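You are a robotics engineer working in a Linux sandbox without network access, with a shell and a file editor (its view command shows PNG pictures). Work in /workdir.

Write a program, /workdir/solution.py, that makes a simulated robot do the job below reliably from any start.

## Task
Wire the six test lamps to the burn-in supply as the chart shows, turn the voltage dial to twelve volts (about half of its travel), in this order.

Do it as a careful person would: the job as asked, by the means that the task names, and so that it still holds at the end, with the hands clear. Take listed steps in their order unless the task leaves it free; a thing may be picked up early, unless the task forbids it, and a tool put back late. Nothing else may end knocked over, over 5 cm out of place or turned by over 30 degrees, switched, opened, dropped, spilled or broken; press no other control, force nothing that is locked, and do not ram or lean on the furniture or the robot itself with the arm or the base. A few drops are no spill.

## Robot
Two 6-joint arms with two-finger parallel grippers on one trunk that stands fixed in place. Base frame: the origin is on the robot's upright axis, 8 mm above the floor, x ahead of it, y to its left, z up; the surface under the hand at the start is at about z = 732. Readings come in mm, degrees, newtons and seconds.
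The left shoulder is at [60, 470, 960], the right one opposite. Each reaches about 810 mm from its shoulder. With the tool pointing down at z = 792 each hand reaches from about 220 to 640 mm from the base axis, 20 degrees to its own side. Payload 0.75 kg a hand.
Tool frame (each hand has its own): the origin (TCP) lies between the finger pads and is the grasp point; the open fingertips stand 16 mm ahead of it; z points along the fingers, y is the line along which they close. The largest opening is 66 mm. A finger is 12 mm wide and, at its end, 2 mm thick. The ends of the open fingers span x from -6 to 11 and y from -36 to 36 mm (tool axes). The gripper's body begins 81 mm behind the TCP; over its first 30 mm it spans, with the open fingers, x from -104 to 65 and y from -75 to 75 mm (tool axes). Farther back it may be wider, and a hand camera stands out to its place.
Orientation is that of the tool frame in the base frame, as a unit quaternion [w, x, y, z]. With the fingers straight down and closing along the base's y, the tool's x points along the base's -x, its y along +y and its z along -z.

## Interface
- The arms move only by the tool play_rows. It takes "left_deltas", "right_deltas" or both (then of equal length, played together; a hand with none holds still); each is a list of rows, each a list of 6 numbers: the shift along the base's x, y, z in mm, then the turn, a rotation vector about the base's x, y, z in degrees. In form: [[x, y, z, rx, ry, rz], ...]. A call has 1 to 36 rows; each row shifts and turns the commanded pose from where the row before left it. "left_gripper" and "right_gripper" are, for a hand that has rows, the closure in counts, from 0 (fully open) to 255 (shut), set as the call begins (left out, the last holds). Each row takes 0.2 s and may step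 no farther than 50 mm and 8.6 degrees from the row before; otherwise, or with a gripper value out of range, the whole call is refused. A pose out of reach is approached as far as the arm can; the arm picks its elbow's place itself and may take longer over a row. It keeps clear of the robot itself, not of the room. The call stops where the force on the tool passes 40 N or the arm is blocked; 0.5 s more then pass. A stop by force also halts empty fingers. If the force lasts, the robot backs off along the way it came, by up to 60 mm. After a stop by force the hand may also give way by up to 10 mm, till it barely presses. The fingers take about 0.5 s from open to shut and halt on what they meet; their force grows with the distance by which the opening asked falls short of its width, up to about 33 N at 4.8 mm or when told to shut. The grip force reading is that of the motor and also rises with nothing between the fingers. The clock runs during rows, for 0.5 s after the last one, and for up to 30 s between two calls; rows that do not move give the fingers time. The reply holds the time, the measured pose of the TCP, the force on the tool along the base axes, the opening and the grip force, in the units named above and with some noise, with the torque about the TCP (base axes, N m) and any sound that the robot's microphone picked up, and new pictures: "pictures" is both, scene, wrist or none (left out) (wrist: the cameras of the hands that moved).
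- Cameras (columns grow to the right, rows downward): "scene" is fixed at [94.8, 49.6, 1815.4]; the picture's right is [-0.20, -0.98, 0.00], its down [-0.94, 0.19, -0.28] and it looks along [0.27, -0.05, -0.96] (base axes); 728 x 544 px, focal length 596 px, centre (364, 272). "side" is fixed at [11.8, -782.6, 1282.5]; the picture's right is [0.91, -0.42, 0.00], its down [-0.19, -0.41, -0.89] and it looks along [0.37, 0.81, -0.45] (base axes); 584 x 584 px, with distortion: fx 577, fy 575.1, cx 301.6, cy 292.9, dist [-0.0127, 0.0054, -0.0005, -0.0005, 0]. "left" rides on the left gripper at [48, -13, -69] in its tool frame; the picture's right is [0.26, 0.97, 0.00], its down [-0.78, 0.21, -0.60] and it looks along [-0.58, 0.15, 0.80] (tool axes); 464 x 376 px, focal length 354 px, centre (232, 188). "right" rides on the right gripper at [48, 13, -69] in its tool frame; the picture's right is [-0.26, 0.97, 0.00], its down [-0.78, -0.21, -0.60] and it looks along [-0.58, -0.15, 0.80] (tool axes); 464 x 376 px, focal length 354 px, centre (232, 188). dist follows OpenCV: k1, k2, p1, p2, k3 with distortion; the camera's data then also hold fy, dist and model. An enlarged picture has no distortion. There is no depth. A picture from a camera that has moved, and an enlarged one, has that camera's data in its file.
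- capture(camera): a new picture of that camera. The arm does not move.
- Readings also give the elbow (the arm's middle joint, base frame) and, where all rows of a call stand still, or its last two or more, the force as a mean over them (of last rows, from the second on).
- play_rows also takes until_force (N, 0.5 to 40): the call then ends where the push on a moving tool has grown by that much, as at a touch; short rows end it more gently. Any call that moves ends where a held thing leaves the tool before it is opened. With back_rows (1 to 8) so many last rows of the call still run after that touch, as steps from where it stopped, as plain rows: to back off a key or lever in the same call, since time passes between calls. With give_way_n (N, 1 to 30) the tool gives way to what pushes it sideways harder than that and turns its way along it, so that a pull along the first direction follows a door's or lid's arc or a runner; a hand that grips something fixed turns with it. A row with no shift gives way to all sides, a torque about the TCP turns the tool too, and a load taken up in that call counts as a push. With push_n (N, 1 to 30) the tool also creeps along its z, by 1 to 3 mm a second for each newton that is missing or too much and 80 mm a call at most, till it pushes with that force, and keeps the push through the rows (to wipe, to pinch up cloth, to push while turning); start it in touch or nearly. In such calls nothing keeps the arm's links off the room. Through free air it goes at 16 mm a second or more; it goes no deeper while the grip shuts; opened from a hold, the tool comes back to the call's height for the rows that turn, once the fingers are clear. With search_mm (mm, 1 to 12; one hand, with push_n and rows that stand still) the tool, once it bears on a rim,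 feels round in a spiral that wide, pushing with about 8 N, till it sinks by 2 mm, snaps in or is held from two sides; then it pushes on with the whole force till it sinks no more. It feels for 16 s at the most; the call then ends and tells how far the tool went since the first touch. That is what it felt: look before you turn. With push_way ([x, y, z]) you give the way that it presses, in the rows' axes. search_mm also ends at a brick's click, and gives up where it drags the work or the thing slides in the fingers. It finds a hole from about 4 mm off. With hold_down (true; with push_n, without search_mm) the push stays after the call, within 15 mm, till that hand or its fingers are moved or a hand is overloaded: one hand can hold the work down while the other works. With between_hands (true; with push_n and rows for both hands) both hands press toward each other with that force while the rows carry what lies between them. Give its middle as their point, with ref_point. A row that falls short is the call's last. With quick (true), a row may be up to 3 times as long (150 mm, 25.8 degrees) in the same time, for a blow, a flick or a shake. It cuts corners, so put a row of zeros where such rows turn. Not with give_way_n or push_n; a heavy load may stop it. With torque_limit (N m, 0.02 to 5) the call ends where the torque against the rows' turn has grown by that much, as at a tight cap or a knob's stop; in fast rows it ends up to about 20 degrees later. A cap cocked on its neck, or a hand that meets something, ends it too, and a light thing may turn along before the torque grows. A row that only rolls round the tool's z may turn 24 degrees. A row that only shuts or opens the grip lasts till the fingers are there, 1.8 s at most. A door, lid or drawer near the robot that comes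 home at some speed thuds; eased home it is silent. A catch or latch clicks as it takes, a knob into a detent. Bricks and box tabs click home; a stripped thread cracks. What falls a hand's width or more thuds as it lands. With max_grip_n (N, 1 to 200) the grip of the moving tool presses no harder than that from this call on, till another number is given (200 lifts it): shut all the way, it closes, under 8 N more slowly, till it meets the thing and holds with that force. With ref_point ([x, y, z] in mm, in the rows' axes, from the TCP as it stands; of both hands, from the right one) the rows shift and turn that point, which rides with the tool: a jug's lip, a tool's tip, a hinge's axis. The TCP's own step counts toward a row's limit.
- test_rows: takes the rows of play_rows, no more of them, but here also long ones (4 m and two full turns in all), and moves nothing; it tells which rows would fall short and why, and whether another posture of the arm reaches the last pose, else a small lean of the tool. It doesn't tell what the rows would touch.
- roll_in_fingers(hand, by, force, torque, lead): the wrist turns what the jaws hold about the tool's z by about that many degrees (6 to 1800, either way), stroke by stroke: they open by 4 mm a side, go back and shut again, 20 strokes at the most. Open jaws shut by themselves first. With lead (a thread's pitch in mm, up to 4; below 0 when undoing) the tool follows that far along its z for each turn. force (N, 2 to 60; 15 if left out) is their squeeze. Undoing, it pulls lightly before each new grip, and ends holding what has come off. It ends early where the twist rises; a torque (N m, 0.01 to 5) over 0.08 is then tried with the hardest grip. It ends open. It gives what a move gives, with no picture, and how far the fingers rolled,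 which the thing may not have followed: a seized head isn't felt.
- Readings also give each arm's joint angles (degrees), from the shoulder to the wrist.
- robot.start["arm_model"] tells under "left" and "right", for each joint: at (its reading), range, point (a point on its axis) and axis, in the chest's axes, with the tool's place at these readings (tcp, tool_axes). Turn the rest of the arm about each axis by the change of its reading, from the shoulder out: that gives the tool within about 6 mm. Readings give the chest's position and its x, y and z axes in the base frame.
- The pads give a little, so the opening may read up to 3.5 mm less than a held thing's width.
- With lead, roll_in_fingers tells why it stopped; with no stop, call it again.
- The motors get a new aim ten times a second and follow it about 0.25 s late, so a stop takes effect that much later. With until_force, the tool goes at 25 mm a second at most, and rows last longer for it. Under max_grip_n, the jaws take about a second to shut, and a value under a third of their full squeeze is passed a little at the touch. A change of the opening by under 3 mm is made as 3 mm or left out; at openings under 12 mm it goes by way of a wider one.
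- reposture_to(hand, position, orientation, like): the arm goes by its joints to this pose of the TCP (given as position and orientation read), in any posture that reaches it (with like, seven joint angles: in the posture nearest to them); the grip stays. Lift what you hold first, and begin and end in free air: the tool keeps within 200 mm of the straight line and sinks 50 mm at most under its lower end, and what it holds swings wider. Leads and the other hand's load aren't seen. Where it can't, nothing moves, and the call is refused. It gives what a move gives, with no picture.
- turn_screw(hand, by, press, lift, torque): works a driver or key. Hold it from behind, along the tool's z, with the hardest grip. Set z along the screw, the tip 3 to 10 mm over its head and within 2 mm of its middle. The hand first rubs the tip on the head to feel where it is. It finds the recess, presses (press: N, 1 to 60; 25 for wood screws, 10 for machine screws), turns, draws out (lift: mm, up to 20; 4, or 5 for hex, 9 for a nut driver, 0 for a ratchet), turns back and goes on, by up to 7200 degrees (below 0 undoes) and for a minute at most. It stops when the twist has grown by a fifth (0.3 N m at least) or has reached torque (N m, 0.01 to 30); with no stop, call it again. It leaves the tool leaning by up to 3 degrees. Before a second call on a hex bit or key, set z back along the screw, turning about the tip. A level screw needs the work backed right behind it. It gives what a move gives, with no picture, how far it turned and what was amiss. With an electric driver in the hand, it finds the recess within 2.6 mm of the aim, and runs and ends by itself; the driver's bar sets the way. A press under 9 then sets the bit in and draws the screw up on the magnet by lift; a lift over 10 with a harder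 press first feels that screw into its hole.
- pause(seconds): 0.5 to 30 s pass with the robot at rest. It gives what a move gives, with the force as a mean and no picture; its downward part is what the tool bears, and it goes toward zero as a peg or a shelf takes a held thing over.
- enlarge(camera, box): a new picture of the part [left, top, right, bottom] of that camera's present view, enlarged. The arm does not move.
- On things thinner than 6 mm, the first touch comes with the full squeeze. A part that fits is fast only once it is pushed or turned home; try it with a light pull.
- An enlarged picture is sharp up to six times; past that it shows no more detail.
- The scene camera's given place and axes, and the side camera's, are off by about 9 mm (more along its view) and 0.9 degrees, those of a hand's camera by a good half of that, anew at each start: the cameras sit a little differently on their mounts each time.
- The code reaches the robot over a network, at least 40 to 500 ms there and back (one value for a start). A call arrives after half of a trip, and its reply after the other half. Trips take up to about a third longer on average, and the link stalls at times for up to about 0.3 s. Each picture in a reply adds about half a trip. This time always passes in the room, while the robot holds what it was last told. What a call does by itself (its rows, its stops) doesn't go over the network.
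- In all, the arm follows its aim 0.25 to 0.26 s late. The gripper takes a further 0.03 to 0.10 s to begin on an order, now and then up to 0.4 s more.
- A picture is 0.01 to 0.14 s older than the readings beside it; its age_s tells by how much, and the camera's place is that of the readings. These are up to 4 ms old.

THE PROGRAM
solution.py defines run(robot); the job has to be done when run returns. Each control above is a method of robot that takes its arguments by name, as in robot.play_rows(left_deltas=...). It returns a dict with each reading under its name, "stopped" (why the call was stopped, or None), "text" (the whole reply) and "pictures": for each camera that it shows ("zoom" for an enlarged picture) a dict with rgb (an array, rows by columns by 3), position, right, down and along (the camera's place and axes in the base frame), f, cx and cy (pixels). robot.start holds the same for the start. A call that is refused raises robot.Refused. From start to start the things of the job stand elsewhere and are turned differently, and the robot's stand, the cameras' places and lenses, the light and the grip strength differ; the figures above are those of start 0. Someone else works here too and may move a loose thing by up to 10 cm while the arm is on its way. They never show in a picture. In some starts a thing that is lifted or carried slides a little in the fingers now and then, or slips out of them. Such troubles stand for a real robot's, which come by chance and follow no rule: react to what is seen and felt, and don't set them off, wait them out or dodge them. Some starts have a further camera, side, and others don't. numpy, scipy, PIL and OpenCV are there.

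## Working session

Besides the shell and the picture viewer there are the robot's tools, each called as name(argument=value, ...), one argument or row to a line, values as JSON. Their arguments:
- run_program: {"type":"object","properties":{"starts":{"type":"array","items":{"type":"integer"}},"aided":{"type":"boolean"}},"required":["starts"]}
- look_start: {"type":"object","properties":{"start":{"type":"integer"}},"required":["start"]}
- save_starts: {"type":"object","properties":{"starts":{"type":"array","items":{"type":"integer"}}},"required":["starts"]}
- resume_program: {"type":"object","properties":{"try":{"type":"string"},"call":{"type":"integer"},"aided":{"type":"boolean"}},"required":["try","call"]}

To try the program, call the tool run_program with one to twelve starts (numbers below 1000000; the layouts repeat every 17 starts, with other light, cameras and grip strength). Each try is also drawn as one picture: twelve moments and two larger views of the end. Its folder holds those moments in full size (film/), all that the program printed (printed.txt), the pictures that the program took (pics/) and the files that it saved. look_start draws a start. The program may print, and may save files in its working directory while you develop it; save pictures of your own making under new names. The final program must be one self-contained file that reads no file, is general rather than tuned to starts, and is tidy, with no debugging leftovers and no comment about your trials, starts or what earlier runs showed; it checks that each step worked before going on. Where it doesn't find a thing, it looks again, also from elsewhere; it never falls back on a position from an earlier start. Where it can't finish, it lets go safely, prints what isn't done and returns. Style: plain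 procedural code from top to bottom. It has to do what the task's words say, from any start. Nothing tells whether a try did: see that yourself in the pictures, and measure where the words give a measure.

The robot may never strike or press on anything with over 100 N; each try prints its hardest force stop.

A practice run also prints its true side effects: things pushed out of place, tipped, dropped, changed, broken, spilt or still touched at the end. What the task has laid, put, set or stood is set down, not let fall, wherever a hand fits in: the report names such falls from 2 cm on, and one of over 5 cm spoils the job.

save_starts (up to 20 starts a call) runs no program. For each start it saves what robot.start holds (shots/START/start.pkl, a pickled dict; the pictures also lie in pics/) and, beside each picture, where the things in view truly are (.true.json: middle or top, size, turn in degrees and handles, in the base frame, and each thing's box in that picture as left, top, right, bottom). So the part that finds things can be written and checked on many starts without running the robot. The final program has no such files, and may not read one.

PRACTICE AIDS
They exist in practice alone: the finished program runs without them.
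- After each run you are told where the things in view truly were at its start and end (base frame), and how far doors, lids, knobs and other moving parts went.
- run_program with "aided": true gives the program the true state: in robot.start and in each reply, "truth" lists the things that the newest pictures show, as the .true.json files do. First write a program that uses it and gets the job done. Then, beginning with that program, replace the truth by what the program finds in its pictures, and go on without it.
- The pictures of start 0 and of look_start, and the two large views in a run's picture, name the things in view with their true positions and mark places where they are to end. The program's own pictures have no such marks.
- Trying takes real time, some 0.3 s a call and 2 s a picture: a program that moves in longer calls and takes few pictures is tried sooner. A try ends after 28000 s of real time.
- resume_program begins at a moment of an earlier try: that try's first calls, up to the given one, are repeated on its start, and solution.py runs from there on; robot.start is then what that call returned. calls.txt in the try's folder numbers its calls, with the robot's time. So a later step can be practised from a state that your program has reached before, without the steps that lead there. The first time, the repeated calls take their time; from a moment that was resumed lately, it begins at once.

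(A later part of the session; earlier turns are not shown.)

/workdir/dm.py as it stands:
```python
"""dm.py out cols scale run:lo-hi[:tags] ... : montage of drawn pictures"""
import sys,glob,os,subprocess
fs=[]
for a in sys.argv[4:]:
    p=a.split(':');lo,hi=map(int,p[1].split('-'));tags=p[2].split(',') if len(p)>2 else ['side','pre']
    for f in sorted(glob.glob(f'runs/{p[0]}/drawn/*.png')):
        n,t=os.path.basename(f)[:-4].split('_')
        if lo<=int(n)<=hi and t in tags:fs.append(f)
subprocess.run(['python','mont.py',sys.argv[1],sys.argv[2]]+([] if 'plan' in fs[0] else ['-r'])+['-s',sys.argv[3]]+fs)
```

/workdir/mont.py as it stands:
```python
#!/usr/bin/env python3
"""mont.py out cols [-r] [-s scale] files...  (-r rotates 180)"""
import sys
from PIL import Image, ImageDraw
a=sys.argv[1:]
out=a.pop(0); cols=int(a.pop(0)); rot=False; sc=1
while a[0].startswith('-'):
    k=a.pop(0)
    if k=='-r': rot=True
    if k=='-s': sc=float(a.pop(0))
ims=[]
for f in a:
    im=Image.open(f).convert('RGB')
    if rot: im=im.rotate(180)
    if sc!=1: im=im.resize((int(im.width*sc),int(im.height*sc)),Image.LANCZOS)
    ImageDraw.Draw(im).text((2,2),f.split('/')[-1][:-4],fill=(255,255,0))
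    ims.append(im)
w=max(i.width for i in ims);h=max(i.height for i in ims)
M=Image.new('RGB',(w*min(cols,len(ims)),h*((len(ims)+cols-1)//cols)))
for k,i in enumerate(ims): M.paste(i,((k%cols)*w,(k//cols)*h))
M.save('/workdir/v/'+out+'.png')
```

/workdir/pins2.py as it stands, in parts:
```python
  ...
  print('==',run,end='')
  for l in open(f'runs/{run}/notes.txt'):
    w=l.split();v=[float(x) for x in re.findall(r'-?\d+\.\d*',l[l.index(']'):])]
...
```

run_program(
  starts=[0,1,2,3,4,5,7,8,9,10,12,13],
)

```text
start 0: the program ran to its end; ended at 1167 s after 544 calls; force stops 8, the hardest at 61 N; side effects: none; picture: runs/015_start0/film.png
truly, at the start (base frame, mm): red lead middle [380.0, 93.0, 735.0]; red plug middle [390.0, 344.0, 739.0], turned -97.0 degrees; red plug middle [370.0, -158.0, 739.0], turned -35.0 degrees; yellow lead middle [326.0, -150.0, 736.0]; yellow plug middle [281.0, 96.0, 739.0], turned -5.0 degrees; yellow plug middle [369.0, -397.0, 739.0], turned -101.0 degrees; blue lead middle [432.0, -40.0, 735.0]; blue plug middle [436.0, 212.0, 739.0], turned -75.0 degrees; blue plug middle [426.0, -292.0, 739.0], turned -77.0 degrees; white lead middle [310.0, -115.0, 738.0]; white plug middle [319.0, 133.0, 739.0], turned -84.0 degrees; white plug middle [281.0, -363.0, 739.0], turned 175.0 degrees; green lead middle [335.0, -19.0, 735.0]; green plug middle [284.0, 228.0, 739.0], turned -10.0 degrees; green plug middle [380.0, -266.0, 739.0], turned -48.0 degrees; black lead middle [337.0, -43.0, 736.0]
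truly, at the end (base frame, mm): red lead middle [363.0, 198.0, 751.0]; red plug middle [467.0, 362.0, 777.0], turned 85.0 degrees; red plug middle [461.0, 35.0, 777.0], turned 87.0 degrees; yellow lead middle [358.0, 100.0, 754.0]; yellow plug middle [465.0, 267.0, 777.0], turned -48.0 degrees; yellow plug middle [460.0, -49.0, 777.0], turned -90.0 degrees; blue lead middle [336.0, 145.0, 755.0]; blue plug middle [464.0, 172.0, 777.0], turned -43.0 degrees; blue plug middle [462.0, 77.0, 777.0], turned -91.0 degrees; white lead middle [393.0, -99.0, 773.0]; white plug middle [461.0, -7.0, 777.0], turned -92.0 degrees; white plug middle [457.0, -228.0, 777.0], turned 89.0 degrees; green lead middle [402.0, -157.0, 772.0]; green plug middle [457.0, -132.0, 776.0], turned -68.0 degrees; green plug middle [456.0, -322.0, 777.0], turned 93.0 degrees; black lead middle [404.0, -213.0, 758.0]
False AFEDCB61234 9

start 1: the program ran to its end; ended at 820 s after 512 calls; force stops 0; side effects: none; picture: runs/015_start1/film.png
truly, at the start (base frame, mm): red lead middle [461.0, 173.0, 735.0]; red plug middle [439.0, 423.0, 738.0], turned -91.0 degrees; red plug middle [485.0, -77.0, 739.0], turned -88.0 degrees; yellow lead middle [309.0, 9.0, 735.0]; yellow plug middle [308.0, 261.0, 738.0], turned -63.0 degrees; yellow plug middle [310.0, -242.0, 738.0], turned -56.0 degrees; blue lead middle [476.0, 20.0, 736.0]; blue plug middle [473.0, 270.0, 738.0], turned -75.0 degrees; blue plug middle [468.0, -230.0, 738.0], turned -81.0 degrees; white lead middle [352.0, -95.0, 735.0]; white plug middle [342.0, 157.0, 738.0], turned -82.0 degrees; white plug middle [361.0, -347.0, 738.0], turned -49.0 degrees; green lead middle [453.0, 109.0, 737.0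]; green plug middle [497.0, 340.0, 738.0], turned -44.0 degrees; green plug middle [440.0, -115.0, 738.0], turned -88.0 degrees; black lead middle [397.0, -35.0, 735.0]
truly, at the end (base frame, mm): red lead middle [407.0, 265.0, 751.0]; red plug middle [515.0, 431.0, 777.0], turned -9.0 degrees; red plug middle [504.0, 105.0, 777.0], turned 4.0 degrees; yellow lead middle [401.0, 180.0, 753.0]; yellow plug middle [511.0, 337.0, 777.0], turned -22.0 degrees; yellow plug middle [500.0, 21.0, 777.0], turned 78.0 degrees; blue lead middle [380.0, 200.0, 754.0]; blue plug middle [509.0, 242.0, 777.0], turned -78.0 degrees; blue plug middle [504.0, 147.0, 777.0], turned -91.0 degrees; white lead middle [378.0, -57.0, 751.0]; white plug middle [502.0, 63.0, 777.0], turned -93.0 degrees; white plug middle [495.0, -158.0, 777.0], turned -174.0 degrees; green lead middle [369.0, -149.0, 752.0]; green plug middle [497.0, -63.0, 777.0], turned 26.0 degrees; green plug middle [491.0, -253.0, 777.0], turned -128.0 degrees; black lead middle [392.0, -183.0, 752.0]
True ACBDFE612534 1 click

start 2: the program ran to its end; ended at 1255 s after 645 calls; force stops 3, the hardest at 42 N; side effects: none; picture: runs/015_start2/film.png
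truly, at the start (base frame, mm): red lead middle [349.0, 79.0, 745.0]; red plug middle [365.0, 324.0, 748.0], turned 167.0 degrees; red plug middle [316.0, -167.0, 748.0], turned 71.0 degrees; yellow lead middle [236.0, 13.0, 744.0]; yellow plug middle [237.0, 265.0, 748.0], turned -63.0 degrees; yellow plug middle [235.0, -239.0, 748.0], turned -57.0 degrees; blue lead middle [412.0, -45.0, 744.0]; blue plug middle [426.0, 206.0, 748.0], turned -78.0 degrees; blue plug middle [397.0, -297.0, 748.0], turned -78.0 degrees; white lead middle [346.0, -123.0, 745.0]; white plug middle [310.0, 122.0, 748.0], turned -73.0 degrees; white plug middle [343.0, -374.0, 748.0], turned 84.0 degrees; green lead middle [359.0, 26.0, 744.0]; green plug middle [321.0, 271.0, 748.0], turned -43.0 degrees; green plug middle [378.0, -223.0, 748.0], turned -85.0 degrees; black lead middle [301.0, -10.0, 744.0]
truly, at the end (base frame, mm): red lead middle [337.0, 196.0, 760.0]; red plug middle [441.0, 359.0, 786.0], turned 82.0 degrees; red plug middle [434.0, 32.0, 787.0], turned 21.0 degrees; yellow lead middle [332.0, 107.0, 759.0]; yellow plug middle [439.0, 264.0, 786.0], turned 9.0 degrees; yellow plug middle [433.0, -52.0, 786.0], turned -175.0 degrees; blue lead middle [308.0, 124.0, 764.0]; blue plug middle [436.0, 170.0, 786.0], turned -26.0 degrees; blue plug middle [435.0, 74.0, 786.0], turned -91.0 degrees; white lead middle [319.0, -154.0, 762.0]; white plug middle [433.0, -10.0, 787.0], turned 104.0 degrees; white plug middle [429.0, -231.0, 786.0], turned -141.0 degrees; green lead middle [304.0, -234.0, 762.0]; green plug middle [431.0, -136.0, 786.0], turned -78.0 degrees; green plug middle [427.0, -326.0, 786.0], turned 93.0 degrees; black lead middle [332.0, -240.0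, 770.0]
True ADFECB162543 8 click

start 3: the program ran to its end; ended at 892 s after 488 calls; force stops 0; side effects: none; picture: runs/015_start3/film.png
truly, at the start (base frame, mm): red lead middle [459.0, 146.0, 750.0]; red plug middle [520.0, 381.0, 753.0], turned -178.0 degrees; red plug middle [414.0, -87.0, 755.0], turned 11.0 degrees; yellow lead middle [311.0, 6.0, 749.0]; yellow plug middle [336.0, 257.0, 753.0], turned -69.0 degrees; yellow plug middle [285.0, -244.0, 753.0], turned -62.0 degrees; blue lead middle [492.0, 38.0, 749.0]; blue plug middle [521.0, 289.0, 753.0], turned -114.0 degrees; blue plug middle [464.0, -212.0, 753.0], turned -84.0 degrees; white lead middle [401.0, -140.0, 750.0]; white plug middle [372.0, 110.0, 753.0], turned -86.0 degrees; white plug middle [429.0, -390.0, 753.0], turned -20.0 degrees; green lead middle [440.0, 47.0, 750.0]; green plug middle [462.0, 297.0, 753.0], turned -28.0 degrees; green plug middle [415.0, -203.0, 753.0], turned -90.0 degrees; black lead middle [385.0, 28.0, 749.0]
truly, at the end (base frame, mm): red lead middle [432.0, 265.0, 766.0]; red plug middle [552.0, 421.0, 792.0], turned 29.0 degrees; red plug middle [514.0, 96.0, 792.0], turned -38.0 degrees; yellow lead middle [417.0, 180.0, 768.0]; yellow plug middle [541.0, 327.0, 792.0], turned -19.0 degrees; yellow plug middle [505.0, 13.0, 792.0], turned 168.0 degrees; blue lead middle [411.0, 187.0, 770.0]; blue plug middle [530.0, 232.0, 792.0], turned -92.0 degrees; blue plug middle [519.0, 138.0, 791.0], turned -96.0 degrees; white lead middle [376.0, -51.0, 769.0]; white plug middle [510.0, 54.0, 792.0], turned -144.0 degrees; white plug middle [484.0, -165.0, 792.0], turned -62.0 degrees; green lead middle [360.0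, -157.0, 766.0]; green plug middle [495.0, -71.0, 792.0], turned 45.0 degrees; green plug middle [473.0, -260.0, 791.0], turned -149.0 degrees; black lead middle [381.0, -182.0, 767.0]
True ACBDFE162534 1 click

start 4: the program ran to its end; ended at 847 s after 517 calls; force stops 1, the hardest at 40 N; side effects: none; picture: runs/015_start4/film.png
truly, at the start (base frame, mm): red lead middle [306.0, 64.0, 746.0]; red plug middle [275.0, 313.0, 750.0], turned -79.0 degrees; red plug middle [336.0, -185.0, 750.0], turned -58.0 degrees; yellow lead middle [256.0, -132.0, 746.0]; yellow plug middle [234.0, 119.0, 750.0], turned -58.0 degrees; yellow plug middle [278.0, -383.0, 750.0], turned -52.0 degrees; blue lead middle [390.0, -29.0, 746.0]; blue plug middle [412.0, 222.0, 750.0], turned -91.0 degrees; blue plug middle [368.0, -280.0, 750.0], turned -95.0 degrees; white lead middle [351.0, -101.0, 747.0]; white plug middle [273.0, 131.0, 750.0], turned -80.0 degrees; white plug middle [401.0, -344.0, 750.0], turned 9.0 degrees; green lead middle [368.0, 119.0, 746.0]; green plug middle [350.0, 370.0, 750.0], turned -77.0 degrees; green plug middle [387.0, -132.0, 750.0], turned -85.0 degrees; black lead middle [276.0, -2.0, 746.0]
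truly, at the end (base frame, mm): red lead middle [336.0, 238.0, 765.0]; red plug middle [431.0, 411.0, 788.0], turned 84.0 degrees; red plug middle [436.0, 84.0, 788.0], turned 74.0 degrees; yellow lead middle [332.0, 151.0, 762.0]; yellow plug middle [432.0, 316.0, 788.0], turned 52.0 degrees; yellow plug middle [438.0, 0.0, 788.0], turned 93.0 degrees; blue lead middle [375.0, 81.0, 770.0]; blue plug middle [434.0, 221.0, 788.0], turned -1.0 degrees; blue plug middle [436.0, 126.0, 788.0], turned -89.0 degrees; white lead middle [389.0, -19.0, 770.0]; white plug middle [437.0, 42.0, 789.0], turned 91.0 degrees; white plug middle [442.0, -178.0, 788.0], turned 169.0 degrees; green lead middle [316.0, -186.0, 763.0]; green plug middle [439.0, -84.0, 788.0], turned -4.0 degrees; green plug middle [443.0, -274.0, 788.0], turned -142.0 degrees; black lead middle [341.0, -209.0, 763.0]
True ABCDFE165423 2 click

start 5: the program ran to its end; ended at 916 s after 519 calls; force stops 0; side effects: none; picture: runs/015_start5/film.png
truly, at the start (base frame, mm): red lead middle [427.0, 128.0, 746.0]; red plug middle [435.0, 379.0, 749.0], turned -47.0 degrees; red plug middle [414.0, -123.0, 749.0], turned -102.0 degrees; yellow lead middle [321.0, 7.0, 745.0]; yellow plug middle [358.0, 256.0, 749.0], turned -72.0 degrees; yellow plug middle [284.0, -241.0, 749.0], turned -65.0 degrees; blue lead middle [498.0, 14.0, 745.0]; blue plug middle [525.0, 260.0, 749.0], turned -68.0 degrees; blue plug middle [466.0, -230.0, 749.0], turned -128.0 degrees; white lead middle [366.0, -43.0, 745.0]; white plug middle [389.0, 208.0, 749.0], turned -89.0 degrees; white plug middle [343.0, -293.0, 749.0], turned -56.0 degrees; green lead middle [488.0, 65.0, 746.0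]; green plug middle [511.0, 313.0, 749.0], turned -113.0 degrees; green plug middle [503.0, -183.0, 749.0], turned -57.0 degrees; black lead middle [412.0, 31.0, 746.0]
truly, at the end (base frame, mm): red lead middle [440.0, 253.0, 762.0]; red plug middle [559.0, 412.0, 787.0], turned -35.0 degrees; red plug middle [526.0, 87.0, 788.0], turned -96.0 degrees; yellow lead middle [436.0, 184.0, 776.0]; yellow plug middle [550.0, 318.0, 787.0], turned -37.0 degrees; yellow plug middle [517.0, 4.0, 788.0], turned 82.0 degrees; blue lead middle [418.0, 218.0, 766.0]; blue plug middle [541.0, 224.0, 788.0], turned -19.0 degrees; blue plug middle [529.0, 129.0, 787.0], turned -96.0 degrees; white lead middle [388.0, -65.0, 763.0]; white plug middle [521.0, 46.0, 788.0], turned -103.0 degrees; white plug middle [498.0, -175.0, 787.0], turned -177.0 degrees; green lead middle [373.0, -161.0, 763.0]; green plug middle [508.0, -80.0, 787.0], turned 78.0 degrees; green plug middle [487.0, -269.0, 788.0], turned -159.0 degrees; black lead middle [394.0, -191.0, 760.0]
True ACBFDE162534 2 click

start 7: the program ran to its end; ended at 732 s after 481 calls; force stops 0; side effects: none; picture: runs/015_start7/film.png
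truly, at the start (base frame, mm): red lead middle [366.0, 87.0, 735.0]; red plug middle [362.0, 339.0, 739.0], turned -113.0 degrees; red plug middle [371.0, -165.0, 739.0], turned 78.0 degrees; yellow lead middle [277.0, -74.0, 735.0]; yellow plug middle [278.0, 178.0, 739.0], turned -64.0 degrees; yellow plug middle [275.0, -325.0, 739.0], turned -57.0 degrees; blue lead middle [413.0, 18.0, 735.0]; blue plug middle [424.0, 269.0, 739.0], turned 37.0 degrees; blue plug middle [403.0, -234.0, 739.0], turned -79.0 degrees; white lead middle [322.0, -100.0, 735.0]; white plug middle [313.0, 151.0, 739.0], turned -81.0 degrees; white plug middle [331.0, -352.0, 739.0], turned -48.0 degrees; green lead middle [396.0, 109.0, 735.0]; green plug middle [401.0, 361.0, 739.0], turned 20.0 degrees; green plug middle [373.0, -140.0, 750.0], turned 91.0 degrees; black lead middle [345.0, 4.0, 735.0]
truly, at the end (base frame, mm): red lead middle [359.0, 262.0, 752.0]; red plug middle [454.0, 432.0, 777.0], turned 92.0 degrees; red plug middle [464.0, 106.0, 777.0], turned 3.0 degrees; yellow lead middle [360.0, 188.0, 753.0]; yellow plug middle [457.0, 338.0, 777.0], turned -127.0 degrees; yellow plug middle [469.0, 22.0, 777.0], turned 88.0 degrees; blue lead middle [365.0, 237.0, 767.0]; blue plug middle [460.0, 243.0, 777.0], turned -171.0 degrees; blue plug middle [463.0, 148.0, 777.0], turned 150.0 degrees; white lead middle [351.0, -64.0, 751.0]; white plug middle [467.0, 64.0, 777.0], turned 145.0 degrees; white plug middle [475.0, -157.0, 777.0], turned -140.0 degrees; green lead middle [349.0, -162.0, 753.0]; green plug middle [470.0, -62.0, 777.0], turned -32.0 degrees; green plug middle [477.0, -252.0, 777.0], turned 173.0 degrees; black lead middle [374.0, -187.0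, 751.0]
True ACBDFE162534 0 click

start 8: the program ran to its end; ended at 537 s after 315 calls; force stops 0; side effects: none; picture: runs/015_start8/film.png
truly, at the start (base frame, mm): red lead middle [345.0, 126.0, 736.0]; red plug middle [324.0, 371.0, 738.0], turned -107.0 degrees; red plug middle [368.0, -120.0, 751.0], turned 142.0 degrees; yellow lead middle [234.0, 23.0, 734.0]; yellow plug middle [229.0, 275.0, 738.0], turned -62.0 degrees; yellow plug middle [240.0, -229.0, 738.0], turned -55.0 degrees; blue lead middle [418.0, 50.0, 734.0]; blue plug middle [420.0, 302.0, 738.0], turned -74.0 degrees; blue plug middle [415.0, -202.0, 738.0], turned -76.0 degrees; white lead middle [270.0, 50.0, 734.0]; white plug middle [258.0, 301.0, 738.0], turned -81.0 degrees; white plug middle [283.0, -202.0, 738.0], turned -48.0 degrees; green lead middle [370.0, 135.0, 734.0]; green plug middle [372.0, 387.0, 738.0], turned -87.0 degrees; green plug middle [367.0, -117.0, 738.0], turned 136.0 degrees; black lead middle [351.0, -18.0, 736.0]
truly, at the end (base frame, mm): red lead middle [325.0, 297.0, 742.0]; red plug middle [428.0, 471.0, 776.0], turned 32.0 degrees; red plug middle [331.0, 53.0, 738.0], turned 176.0 degrees; yellow lead middle [234.0, 23.0, 734.0]; yellow plug middle [229.0, 275.0, 738.0], turned -55.0 degrees; yellow plug middle [240.0, -229.0, 738.0], turned -44.0 degrees; blue lead middle [303.0, 226.0, 748.0]; blue plug middle [432.0, 281.0, 776.0], turned -7.0 degrees; blue plug middle [362.0, 37.0, 741.0], turned -147.0 degrees; white lead middle [305.0, -117.0, 744.0]; white plug middle [287.0, 73.0, 738.0], turned 40.0 degrees; white plug middle [441.0, -119.0, 776.0], turned -53.0 degrees; green lead middle [314.0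, -127.0, 744.0]; green plug middle [355.0, 81.0, 738.0], turned 89.0 degrees; green plug middle [442.0, -214.0, 776.0], turned -147.0 degrees; black lead middle [319.0, -129.0, 743.0]
False FACDE 9

start 9: the program ran to its end; ended at 1084 s after 571 calls; force stops 0; side effects: none; picture: runs/015_start9/film.png
truly, at the start (base frame, mm): red lead middle [324.0, 14.0, 743.0]; red plug middle [323.0, 265.0, 747.0], turned -104.0 degrees; red plug middle [326.0, -238.0, 747.0], turned -47.0 degrees; yellow lead middle [241.0, -51.0, 743.0]; yellow plug middle [256.0, 200.0, 747.0], turned -67.0 degrees; yellow plug middle [226.0, -302.0, 747.0], turned -60.0 degrees; blue lead middle [421.0, 10.0, 743.0]; blue plug middle [428.0, 262.0, 747.0], turned -75.0 degrees; blue plug middle [414.0, -242.0, 747.0], turned -77.0 degrees; white lead middle [277.0, -155.0, 744.0]; white plug middle [306.0, 95.0, 747.0], turned -104.0 degrees; white plug middle [257.0, -406.0, 747.0], turned 67.0 degrees; green lead middle [375.0, 49.0, 743.0]; green plug middle [368.0, 301.0, 747.0], turned -83.0 degrees; green plug middle [381.0, -203.0, 747.0], turned -50.0 degrees; black lead middle [296.0, -76.0, 743.0]
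truly, at the end (base frame, mm): red lead middle [338.0, 190.0, 760.0]; red plug middle [443.0, 353.0, 786.0], turned 85.0 degrees; red plug middle [435.0, 26.0, 786.0], turned 94.0 degrees; yellow lead middle [332.0, 100.0, 761.0]; yellow plug middle [440.0, 257.0, 786.0], turned -33.0 degrees; yellow plug middle [433.0, -59.0, 786.0], turned -91.0 degrees; blue lead middle [398.0, 177.0, 761.0]; blue plug middle [437.0, 163.0, 786.0], turned 174.0 degrees; blue plug middle [435.0, 67.0, 786.0], turned 89.0 degrees; white lead middle [329.0, -170.0, 763.0]; white plug middle [434.0, -16.0, 786.0], turned 89.0 degrees; white plug middle [428.0, -238.0, 786.0], turned 145.0 degrees; green lead middle [306.0, -211.0, 761.0]; green plug middle [431.0, -142.0, 786.0], turned 68.0 degrees; green plug middle [425.0, -332.0, 785.0], turned 175.0 degrees; black lead middle [330.0, -251.0, 760.0]
True AFEDCB615234 4 click

start 10: the program ran to its end; ended at 943 s after 502 calls; force stops 0; side effects: none; picture: runs/015_start10/film.png
truly, at the start (base frame, mm): red lead middle [436.0, 204.0, 749.0]; red plug middle [480.0, 451.0, 753.0], turned -101.0 degrees; red plug middle [393.0, -43.0, 753.0], turned -77.0 degrees; yellow lead middle [317.0, -48.0, 750.0]; yellow plug middle [288.0, 202.0, 753.0], turned 6.0 degrees; yellow plug middle [350.0, -296.0, 753.0], turned -100.0 degrees; blue lead middle [447.0, 60.0, 749.0]; blue plug middle [472.0, 311.0, 753.0], turned -175.0 degrees; blue plug middle [423.0, -190.0, 753.0], turned -82.0 degrees; white lead middle [337.0, 163.0, 750.0]; white plug middle [352.0, 414.0, 753.0], turned 84.0 degrees; white plug middle [339.0, -88.0, 753.0], turned -81.0 degrees; green lead middle [448.0, 170.0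, 750.0]; green plug middle [434.0, 414.0, 753.0], turned -19.0 degrees; green plug middle [411.0, -60.0, 753.0], turned -133.0 degrees; black lead middle [331.0, 45.0, 749.0]
truly, at the end (base frame, mm): red lead middle [393.0, 325.0, 765.0]; red plug middle [497.0, 490.0, 791.0], turned -85.0 degrees; red plug middle [490.0, 163.0, 791.0], turned -92.0 degrees; yellow lead middle [387.0, 236.0, 766.0]; yellow plug middle [495.0, 395.0, 791.0], turned -18.0 degrees; yellow plug middle [489.0, 79.0, 792.0], turned 5.0 degrees; blue lead middle [365.0, 254.0, 768.0]; blue plug middle [493.0, 300.0, 791.0], turned -45.0 degrees; blue plug middle [492.0, 205.0, 791.0], turned 169.0 degrees; white lead middle [366.0, 13.0, 765.0]; white plug middle [490.0, 121.0, 791.0], turned 14.0 degrees; white plug middle [486.0, -100.0, 791.0], turned -170.0 degrees; green lead middle [361.0, -95.0, 766.0]; green plug middle [488.0, -5.0, 791.0], turned 86.0 degrees; green plug middle [484.0, -195.0, 791.0], turned 173.0 degrees; black lead middle [384.0, -123.0, 765.0]
True FABCED162534 0 click

start 12: the program ran to its end; ended at 686 s after 433 calls; force stops 0; side effects: none; picture: runs/015_start12/film.png
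truly, at the start (base frame, mm): red lead middle [424.0, 152.0, 749.0]; red plug middle [364.0, 395.0, 752.0], turned -174.0 degrees; red plug middle [494.0, -87.0, 754.0], turned 20.0 degrees; yellow lead middle [311.0, -5.0, 749.0]; yellow plug middle [301.0, 247.0, 752.0], turned -61.0 degrees; yellow plug middle [321.0, -256.0, 752.0], turned -54.0 degrees; blue lead middle [472.0, -59.0, 749.0]; blue plug middle [446.0, 188.0, 752.0], turned 119.0 degrees; blue plug middle [472.0, -308.0, 752.0], turned 165.0 degrees; white lead middle [398.0, -79.0, 750.0]; white plug middle [393.0, 160.0, 752.0], turned -130.0 degrees; white plug middle [380.0, -323.0, 752.0], turned -114.0 degrees; green lead middle [476.0, 10.0, 750.0]; green plug middle [475.0, 261.0, 752.0], turned 39.0 degrees; green plug middle [481.0, -240.0, 752.0], turned -89.0 degrees; black lead middle [380.0, 40.0, 749.0]
truly, at the end (base frame, mm): red lead middle [387.0, 240.0, 766.0]; red plug middle [476.0, 416.0, 790.0], turned 10.0 degrees; red plug middle [498.0, 90.0, 791.0], turned 88.0 degrees; yellow lead middle [386.0, 157.0, 766.0]; yellow plug middle [482.0, 321.0, 790.0], turned -13.0 degrees; yellow plug middle [503.0, 7.0, 791.0], turned 95.0 degrees; blue lead middle [383.0, 165.0, 778.0]; blue plug middle [489.0, 227.0, 791.0], turned -70.0 degrees; blue plug middle [495.0, 132.0, 792.0], turned -85.0 degrees; white lead middle [391.0, -86.0, 768.0]; white plug middle [500.0, 49.0, 792.0], turned -98.0 degrees; white plug middle [516.0, -172.0, 790.0], turned -155.0 degrees; green lead middle [393.0, -191.0, 766.0]; green plug middle [510.0, -77.0, 791.0], turned 8.0 degrees; green plug middle [523.0, -267.0, 791.0], turned -143.0 degrees; black lead middle [397.0, -223.0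, 772.0]
False ABCFED16423 0

start 13: the program ran to its end; ended at 845 s after 495 calls; force stops 0; side effects: none; picture: runs/015_start13/film.png
truly, at the start (base frame, mm): red lead middle [449.0, 172.0, 736.0]; red plug middle [426.0, 422.0, 740.0], turned -176.0 degrees; red plug middle [460.0, -78.0, 740.0], turned -84.0 degrees; yellow lead middle [354.0, 31.0, 736.0]; yellow plug middle [347.0, 283.0, 740.0], turned -62.0 degrees; yellow plug middle [360.0, -220.0, 740.0], turned -55.0 degrees; blue lead middle [534.0, 49.0, 736.0]; blue plug middle [518.0, 300.0, 740.0], turned 87.0 degrees; blue plug middle [552.0, -202.0, 740.0], turned 111.0 degrees; white lead middle [423.0, -120.0, 736.0]; white plug middle [403.0, 131.0, 740.0], turned -80.0 degrees; white plug middle [443.0, -371.0, 740.0], turned -46.0 degrees; green lead middle [494.0, -30.0, 736.0]; green plug middle [492.0, 221.0, 740.0], turned -80.0 degrees; green plug middle [496.0, -282.0, 740.0], turned 77.0 degrees; black lead middle [458.0, 48.0, 737.0]
truly, at the end (base frame, mm): red lead middle [433.0, 268.0, 753.0]; red plug middle [522.0, 442.0, 778.0], turned 43.0 degrees; red plug middle [544.0, 116.0, 778.0], turned 90.0 degrees; yellow lead middle [433.0, 180.0, 760.0]; yellow plug middle [528.0, 347.0, 778.0], turned -1.0 degrees; yellow plug middle [549.0, 32.0, 779.0], turned 90.0 degrees; blue lead middle [409.0, 196.0, 752.0]; blue plug middle [534.0, 253.0, 778.0], turned -51.0 degrees; blue plug middle [540.0, 157.0, 778.0], turned -153.0 degrees; white lead middle [434.0, -60.0, 755.0]; white plug middle [546.0, 74.0, 778.0], turned -84.0 degrees; white plug middle [560.0, -147.0, 778.0], turned -49.0 degrees; green lead middle [439.0, -169.0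, 755.0]; green plug middle [555.0, -52.0, 778.0], turned -86.0 degrees; green plug middle [566.0, -242.0, 778.0], turned -167.0 degrees; black lead middle [462.0, -180.0, 753.0]
True ADEFBC162534 1 click
```

```bash
cd /workdir && cp -r src src_015 && cat > sm.py <<'E'
"""sm.py [-a] RUN...: one line per plug move (only troubled ones unless -a)"""
import sys,re,glob
al='-a' in sys.argv
runs=[r.split('/')[1] for a in sys.argv[1:] if a!='-a' for r in sorted(glob.glob(f'runs/{a}' if '_' in a else f'runs/{a}_*'),key=lambda s:int(s.split('start')[1]))]
for run in runs:
    out=''
    for l in open(f'runs/{run}/notes.txt'):
        w=l.split();v=[float(x) for x in re.findall(r'-?\d+\.\d*|inf',l[l.index(']'):])]
        if w[1]=='survey' and 'missing 0' not in l:out+='\n!'+l.strip()
        if w[1]=='PLAN':out+=f"\n{w[0]} {w[2][:3]}{w[3]}{w[4][0]}{'' if w[-1]=='None' else '*!'} ({v[0]:.0f},{v[1]:.0f},{v[3]:.0f}) t{v[4]:.0f} r{w[w.index('roll')+1]}"
        if w[1]=='side':out+=f" s{max(v[:4]):.0f}({v[4]:.0f},{v[5]:.0f},{v[6]:.0f})"
        if w[1]=='replan':out+=f" re{v[0]:.0f}{w[3][0]}{'' if w[-1]=='None' else '*!'}"
        if w[1]=='both':out+=f" b{v[0]:.0f},{v[1]:.0f}(z{v[8]:.0f} p{v[6]:.0f})"
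        if w[1]=='at':out+=f" at({v[0]:.0f},{v[1]:.0f},{v[2]:.0f})"
        if w[1]=='width':out+=f" w{v[0]:.1f}"
        if w[1]=='insert':out+=f" |c{v[0]:.0f} r{w[3]} e{v[1]:.0f}"
        if w[1]=='own':out+=f" m{v[-7]:.0f}({v[-6]:.0f},{v[-4]:.0f},p{v[-2]:.0f})"
        if w[1]=='stir':out+='~'
        if w[1]=='pin':last=v
        if w[1]=='pin' and 'snap' in l:out+=f" S{v[9]:.0f}"
        if w[1]=='STOPPED':out+=' X!'
        if w[1] in('FAILED','no','gave','check','search','REFUSED','stray'):out+=' !'+' '.join(w[1:])
    print('==',run)
    for l in out.split('\n'):
        if l and (al or '!' in l or l.count('|')>1):print(l.replace('!',''))
E
python sm.py 015
```

```text
== 015_start0
[283] blu1l (-52,-43,-89) t20 r14 s52(-0,-1,0) b51,79(z5 p8) at(2,-5,11) w0.0 FAILED pick
[451] bla5r (-35,-91,85) t20 r-7 s39(0,5,0) re43r X FAILED pick
[462] bla5r (-36,-91,86) t20 r-7 s45(1,2,-4) X FAILED pick
[473] bla5r (-36,-91,86) t20 r-7 s38(0,3,-2) re66r X FAILED pick
[484] bla5r (-36,-91,86) t15 r-7 s41(0,6,3) re56r b43,40(z6 p3) X FAILED pick
[497] bla5r (-36,-91,86) t15 r-7 s37(2,4,0) re43r b42,48(z0 p6) X FAILED pick
[510] bla5r (-35,-91,81) t20 r-7 s43(1,2,-4) re26r b43,41(z-1 p1) X FAILED pick
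[523] bla5r* (-35,-91,85) t20 r-7 s31(-7,1,0) re102r* b35,53(z6 p-3) X FAILED pick
[536] bla5r (-35,-91,91) t25 r-7 s31(-7,2,0) re69r b35,52(z5 p1) X FAILED pick
== 015_start1
[289] blu1l (-64,-152,-76) t45 r7 s64(9,-1,8) re45r* b73,84(z17 p4) at(1,-0,1) w12.1
== 015_start2
[177] bluCl* (-26,240,88) t40 r-21 s78(-3,-2,0) b79,89(z6 p2) at(-1,-1,2) w5.7
[267] gre6r (-103,7,70) t15 r0 s66(-1,-2,0) b66,91(z7 p2) at(3,4,7) w0.0 FAILED pick
[321] gre6r (-108,14,70) t15 r0 s75(-2,-2,0) b74,92(z7 p1) at(2,3,7) w0.0 FAILED pick
[375] bla5r (-162,-0,84) t15 r0 s60(-3,0,0) b60,72(z6 p-2) at(0,-1,-0) w14.6 |c1 r0 e79 m97(6,2,p-0) |c0 r0 e80 gave up 0.00 FAILED insert
[443] whi3r (-23,-72,-16) t25 r-14 s93(2,-2,0) b88,90(z7 p1) X at(-2,5,10) w0.0 FAILED pick
[536] whi3r (-22,-72,-24) t45 r0 s88(2,-2,0) b88,92(z6 p-1) at(-0,-0,-0) w12.0 X FAILED pick
[553] whi3r (-24,-75,-2) t20 r-14 s78(1,-3,0) b76,70(z4 p4) at(-2,1,2) w12.0 X FAILED pick
[572] whi3r (-41,-74,-1) t40 r0 s82(-1,-3,6) re24r b84,66(z11 p-4) at(-0,1,1) w12.2 |c2 r8 e70 X gave up 0.00 FAILED insert
== 015_start3
[248] blu1l (-90,-42,-59) t15 r0 s72(2,0,3) b72,86(z9 p2) at(-1,-1,4) w0.0 FAILED pick
== 015_start4
[283] gre6r (-131,136,91) t35 r0 s76(-1,-3,0) re29r b80,70(z9 p14) at(-4,-6,2) w11.9 |c0 r0 e83 X gave up 11.90 FAILED insert
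[450] whi3l (-129,126,172) t15 r0 s61(-2,1,0) b59,84(z7 p0) at(0,1,0) w12.1 FAILED pick
== 015_start5
[205] greEr (-15,-188,-69) t30 r21 s66(11,-0,0) re64r* b79,92(z7 p-1) at(-0,1,1) w0.0 FAILED pick
[222] gre6l* (-52,292,80) t35 r-14 s74(0,0,0) b73,93(z6 p-1) at(1,-2,2) w12.0
== 015_start7
== 015_start8
[28] survey  missing 1
[137] yelBl (-230,204,90) t15 r35 s78(-12,-6,22) re17l b90,14(z16 p6) FAILED pick
[149] yelBl (-230,204,90) t15 r35 s78(-12,-6,22) re19l b93,7(z20 p2) FAILED pick
[161] yelBl (-230,204,90) t15 r35 s79(-12,-6,22) re18l b91,10(z19 p7) FAILED pick
[248] yelBl (-230,204,90) t10 r28 s80(-12,-6,24) re24l b94,-0(z32 p9) FAILED pick
[260] yelBl (-230,204,90) t15 r35 s80(-12,-5,24) re22l b91,10(z19 p0) FAILED pick
[272] yelBl (-230,204,90) t15 r35 s81(-12,-5,24) re26l b94,-1(z33 p4) FAILED pick
[284] yelBl (-230,204,90) t10 r28 s78(-12,-6,23) re30l b92,6(z23 p-3) FAILED pick
[296] yelBl (-230,204,90) t20 r35 s80(-12,-5,24) re24l b93,6(z23 p-7) FAILED pick
[308] yelBl (-230,204,90) t20 r35 s80(-12,-5,23) re32l b89,16(z19 p5) FAILED pick
== 015_start9
[330] bla5r (-172,8,87) t10 r0 s45(-2,1,4) re13r b51,60(z9 p0) at(3,4,7) w0.0 FAILED pick
[385] red2l (-125,6,-91) t20 r0 s65(-0,1,0) b64,94(z6 p1) at(3,-4,8) w0.0 FAILED pick
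[474] yel4l (-223,16,-63) t15 r-35 s87(1,1,0) b86,88(z6 p-1) at(2,1,1) w15.0 FAILED pick
[491] yel4l (-222,15,-61) t10 r-35 s86(0,0,0) b86,92(z6 p-1) at(2,-1,2) w14.4 |cinf r0 e11 m94(0,-3,p-3) no room 4.32 -19.96 gave up 12.00 FAILED insert
== 015_start10
== 015_start12
[324] survey ABCFED16 missing 1
[362] survey ABCFED164 missing 1
[397] survey ABCFED1642 missing 1
[433] survey ABCFED16423 missing 1
== 015_start13
[170] bluCl* (-27,249,89) t10 r-21 s84(-0,-0,0) b84,91(z6 p1) at(-1,-0,1) w11.8
```

```bash
cd /workdir && python dm.py p0 2 0.7 015_start0:0-460:plan;python dm.py p1 2 0.7 015_start12:0-460:plan
```

```text
(no output)
```

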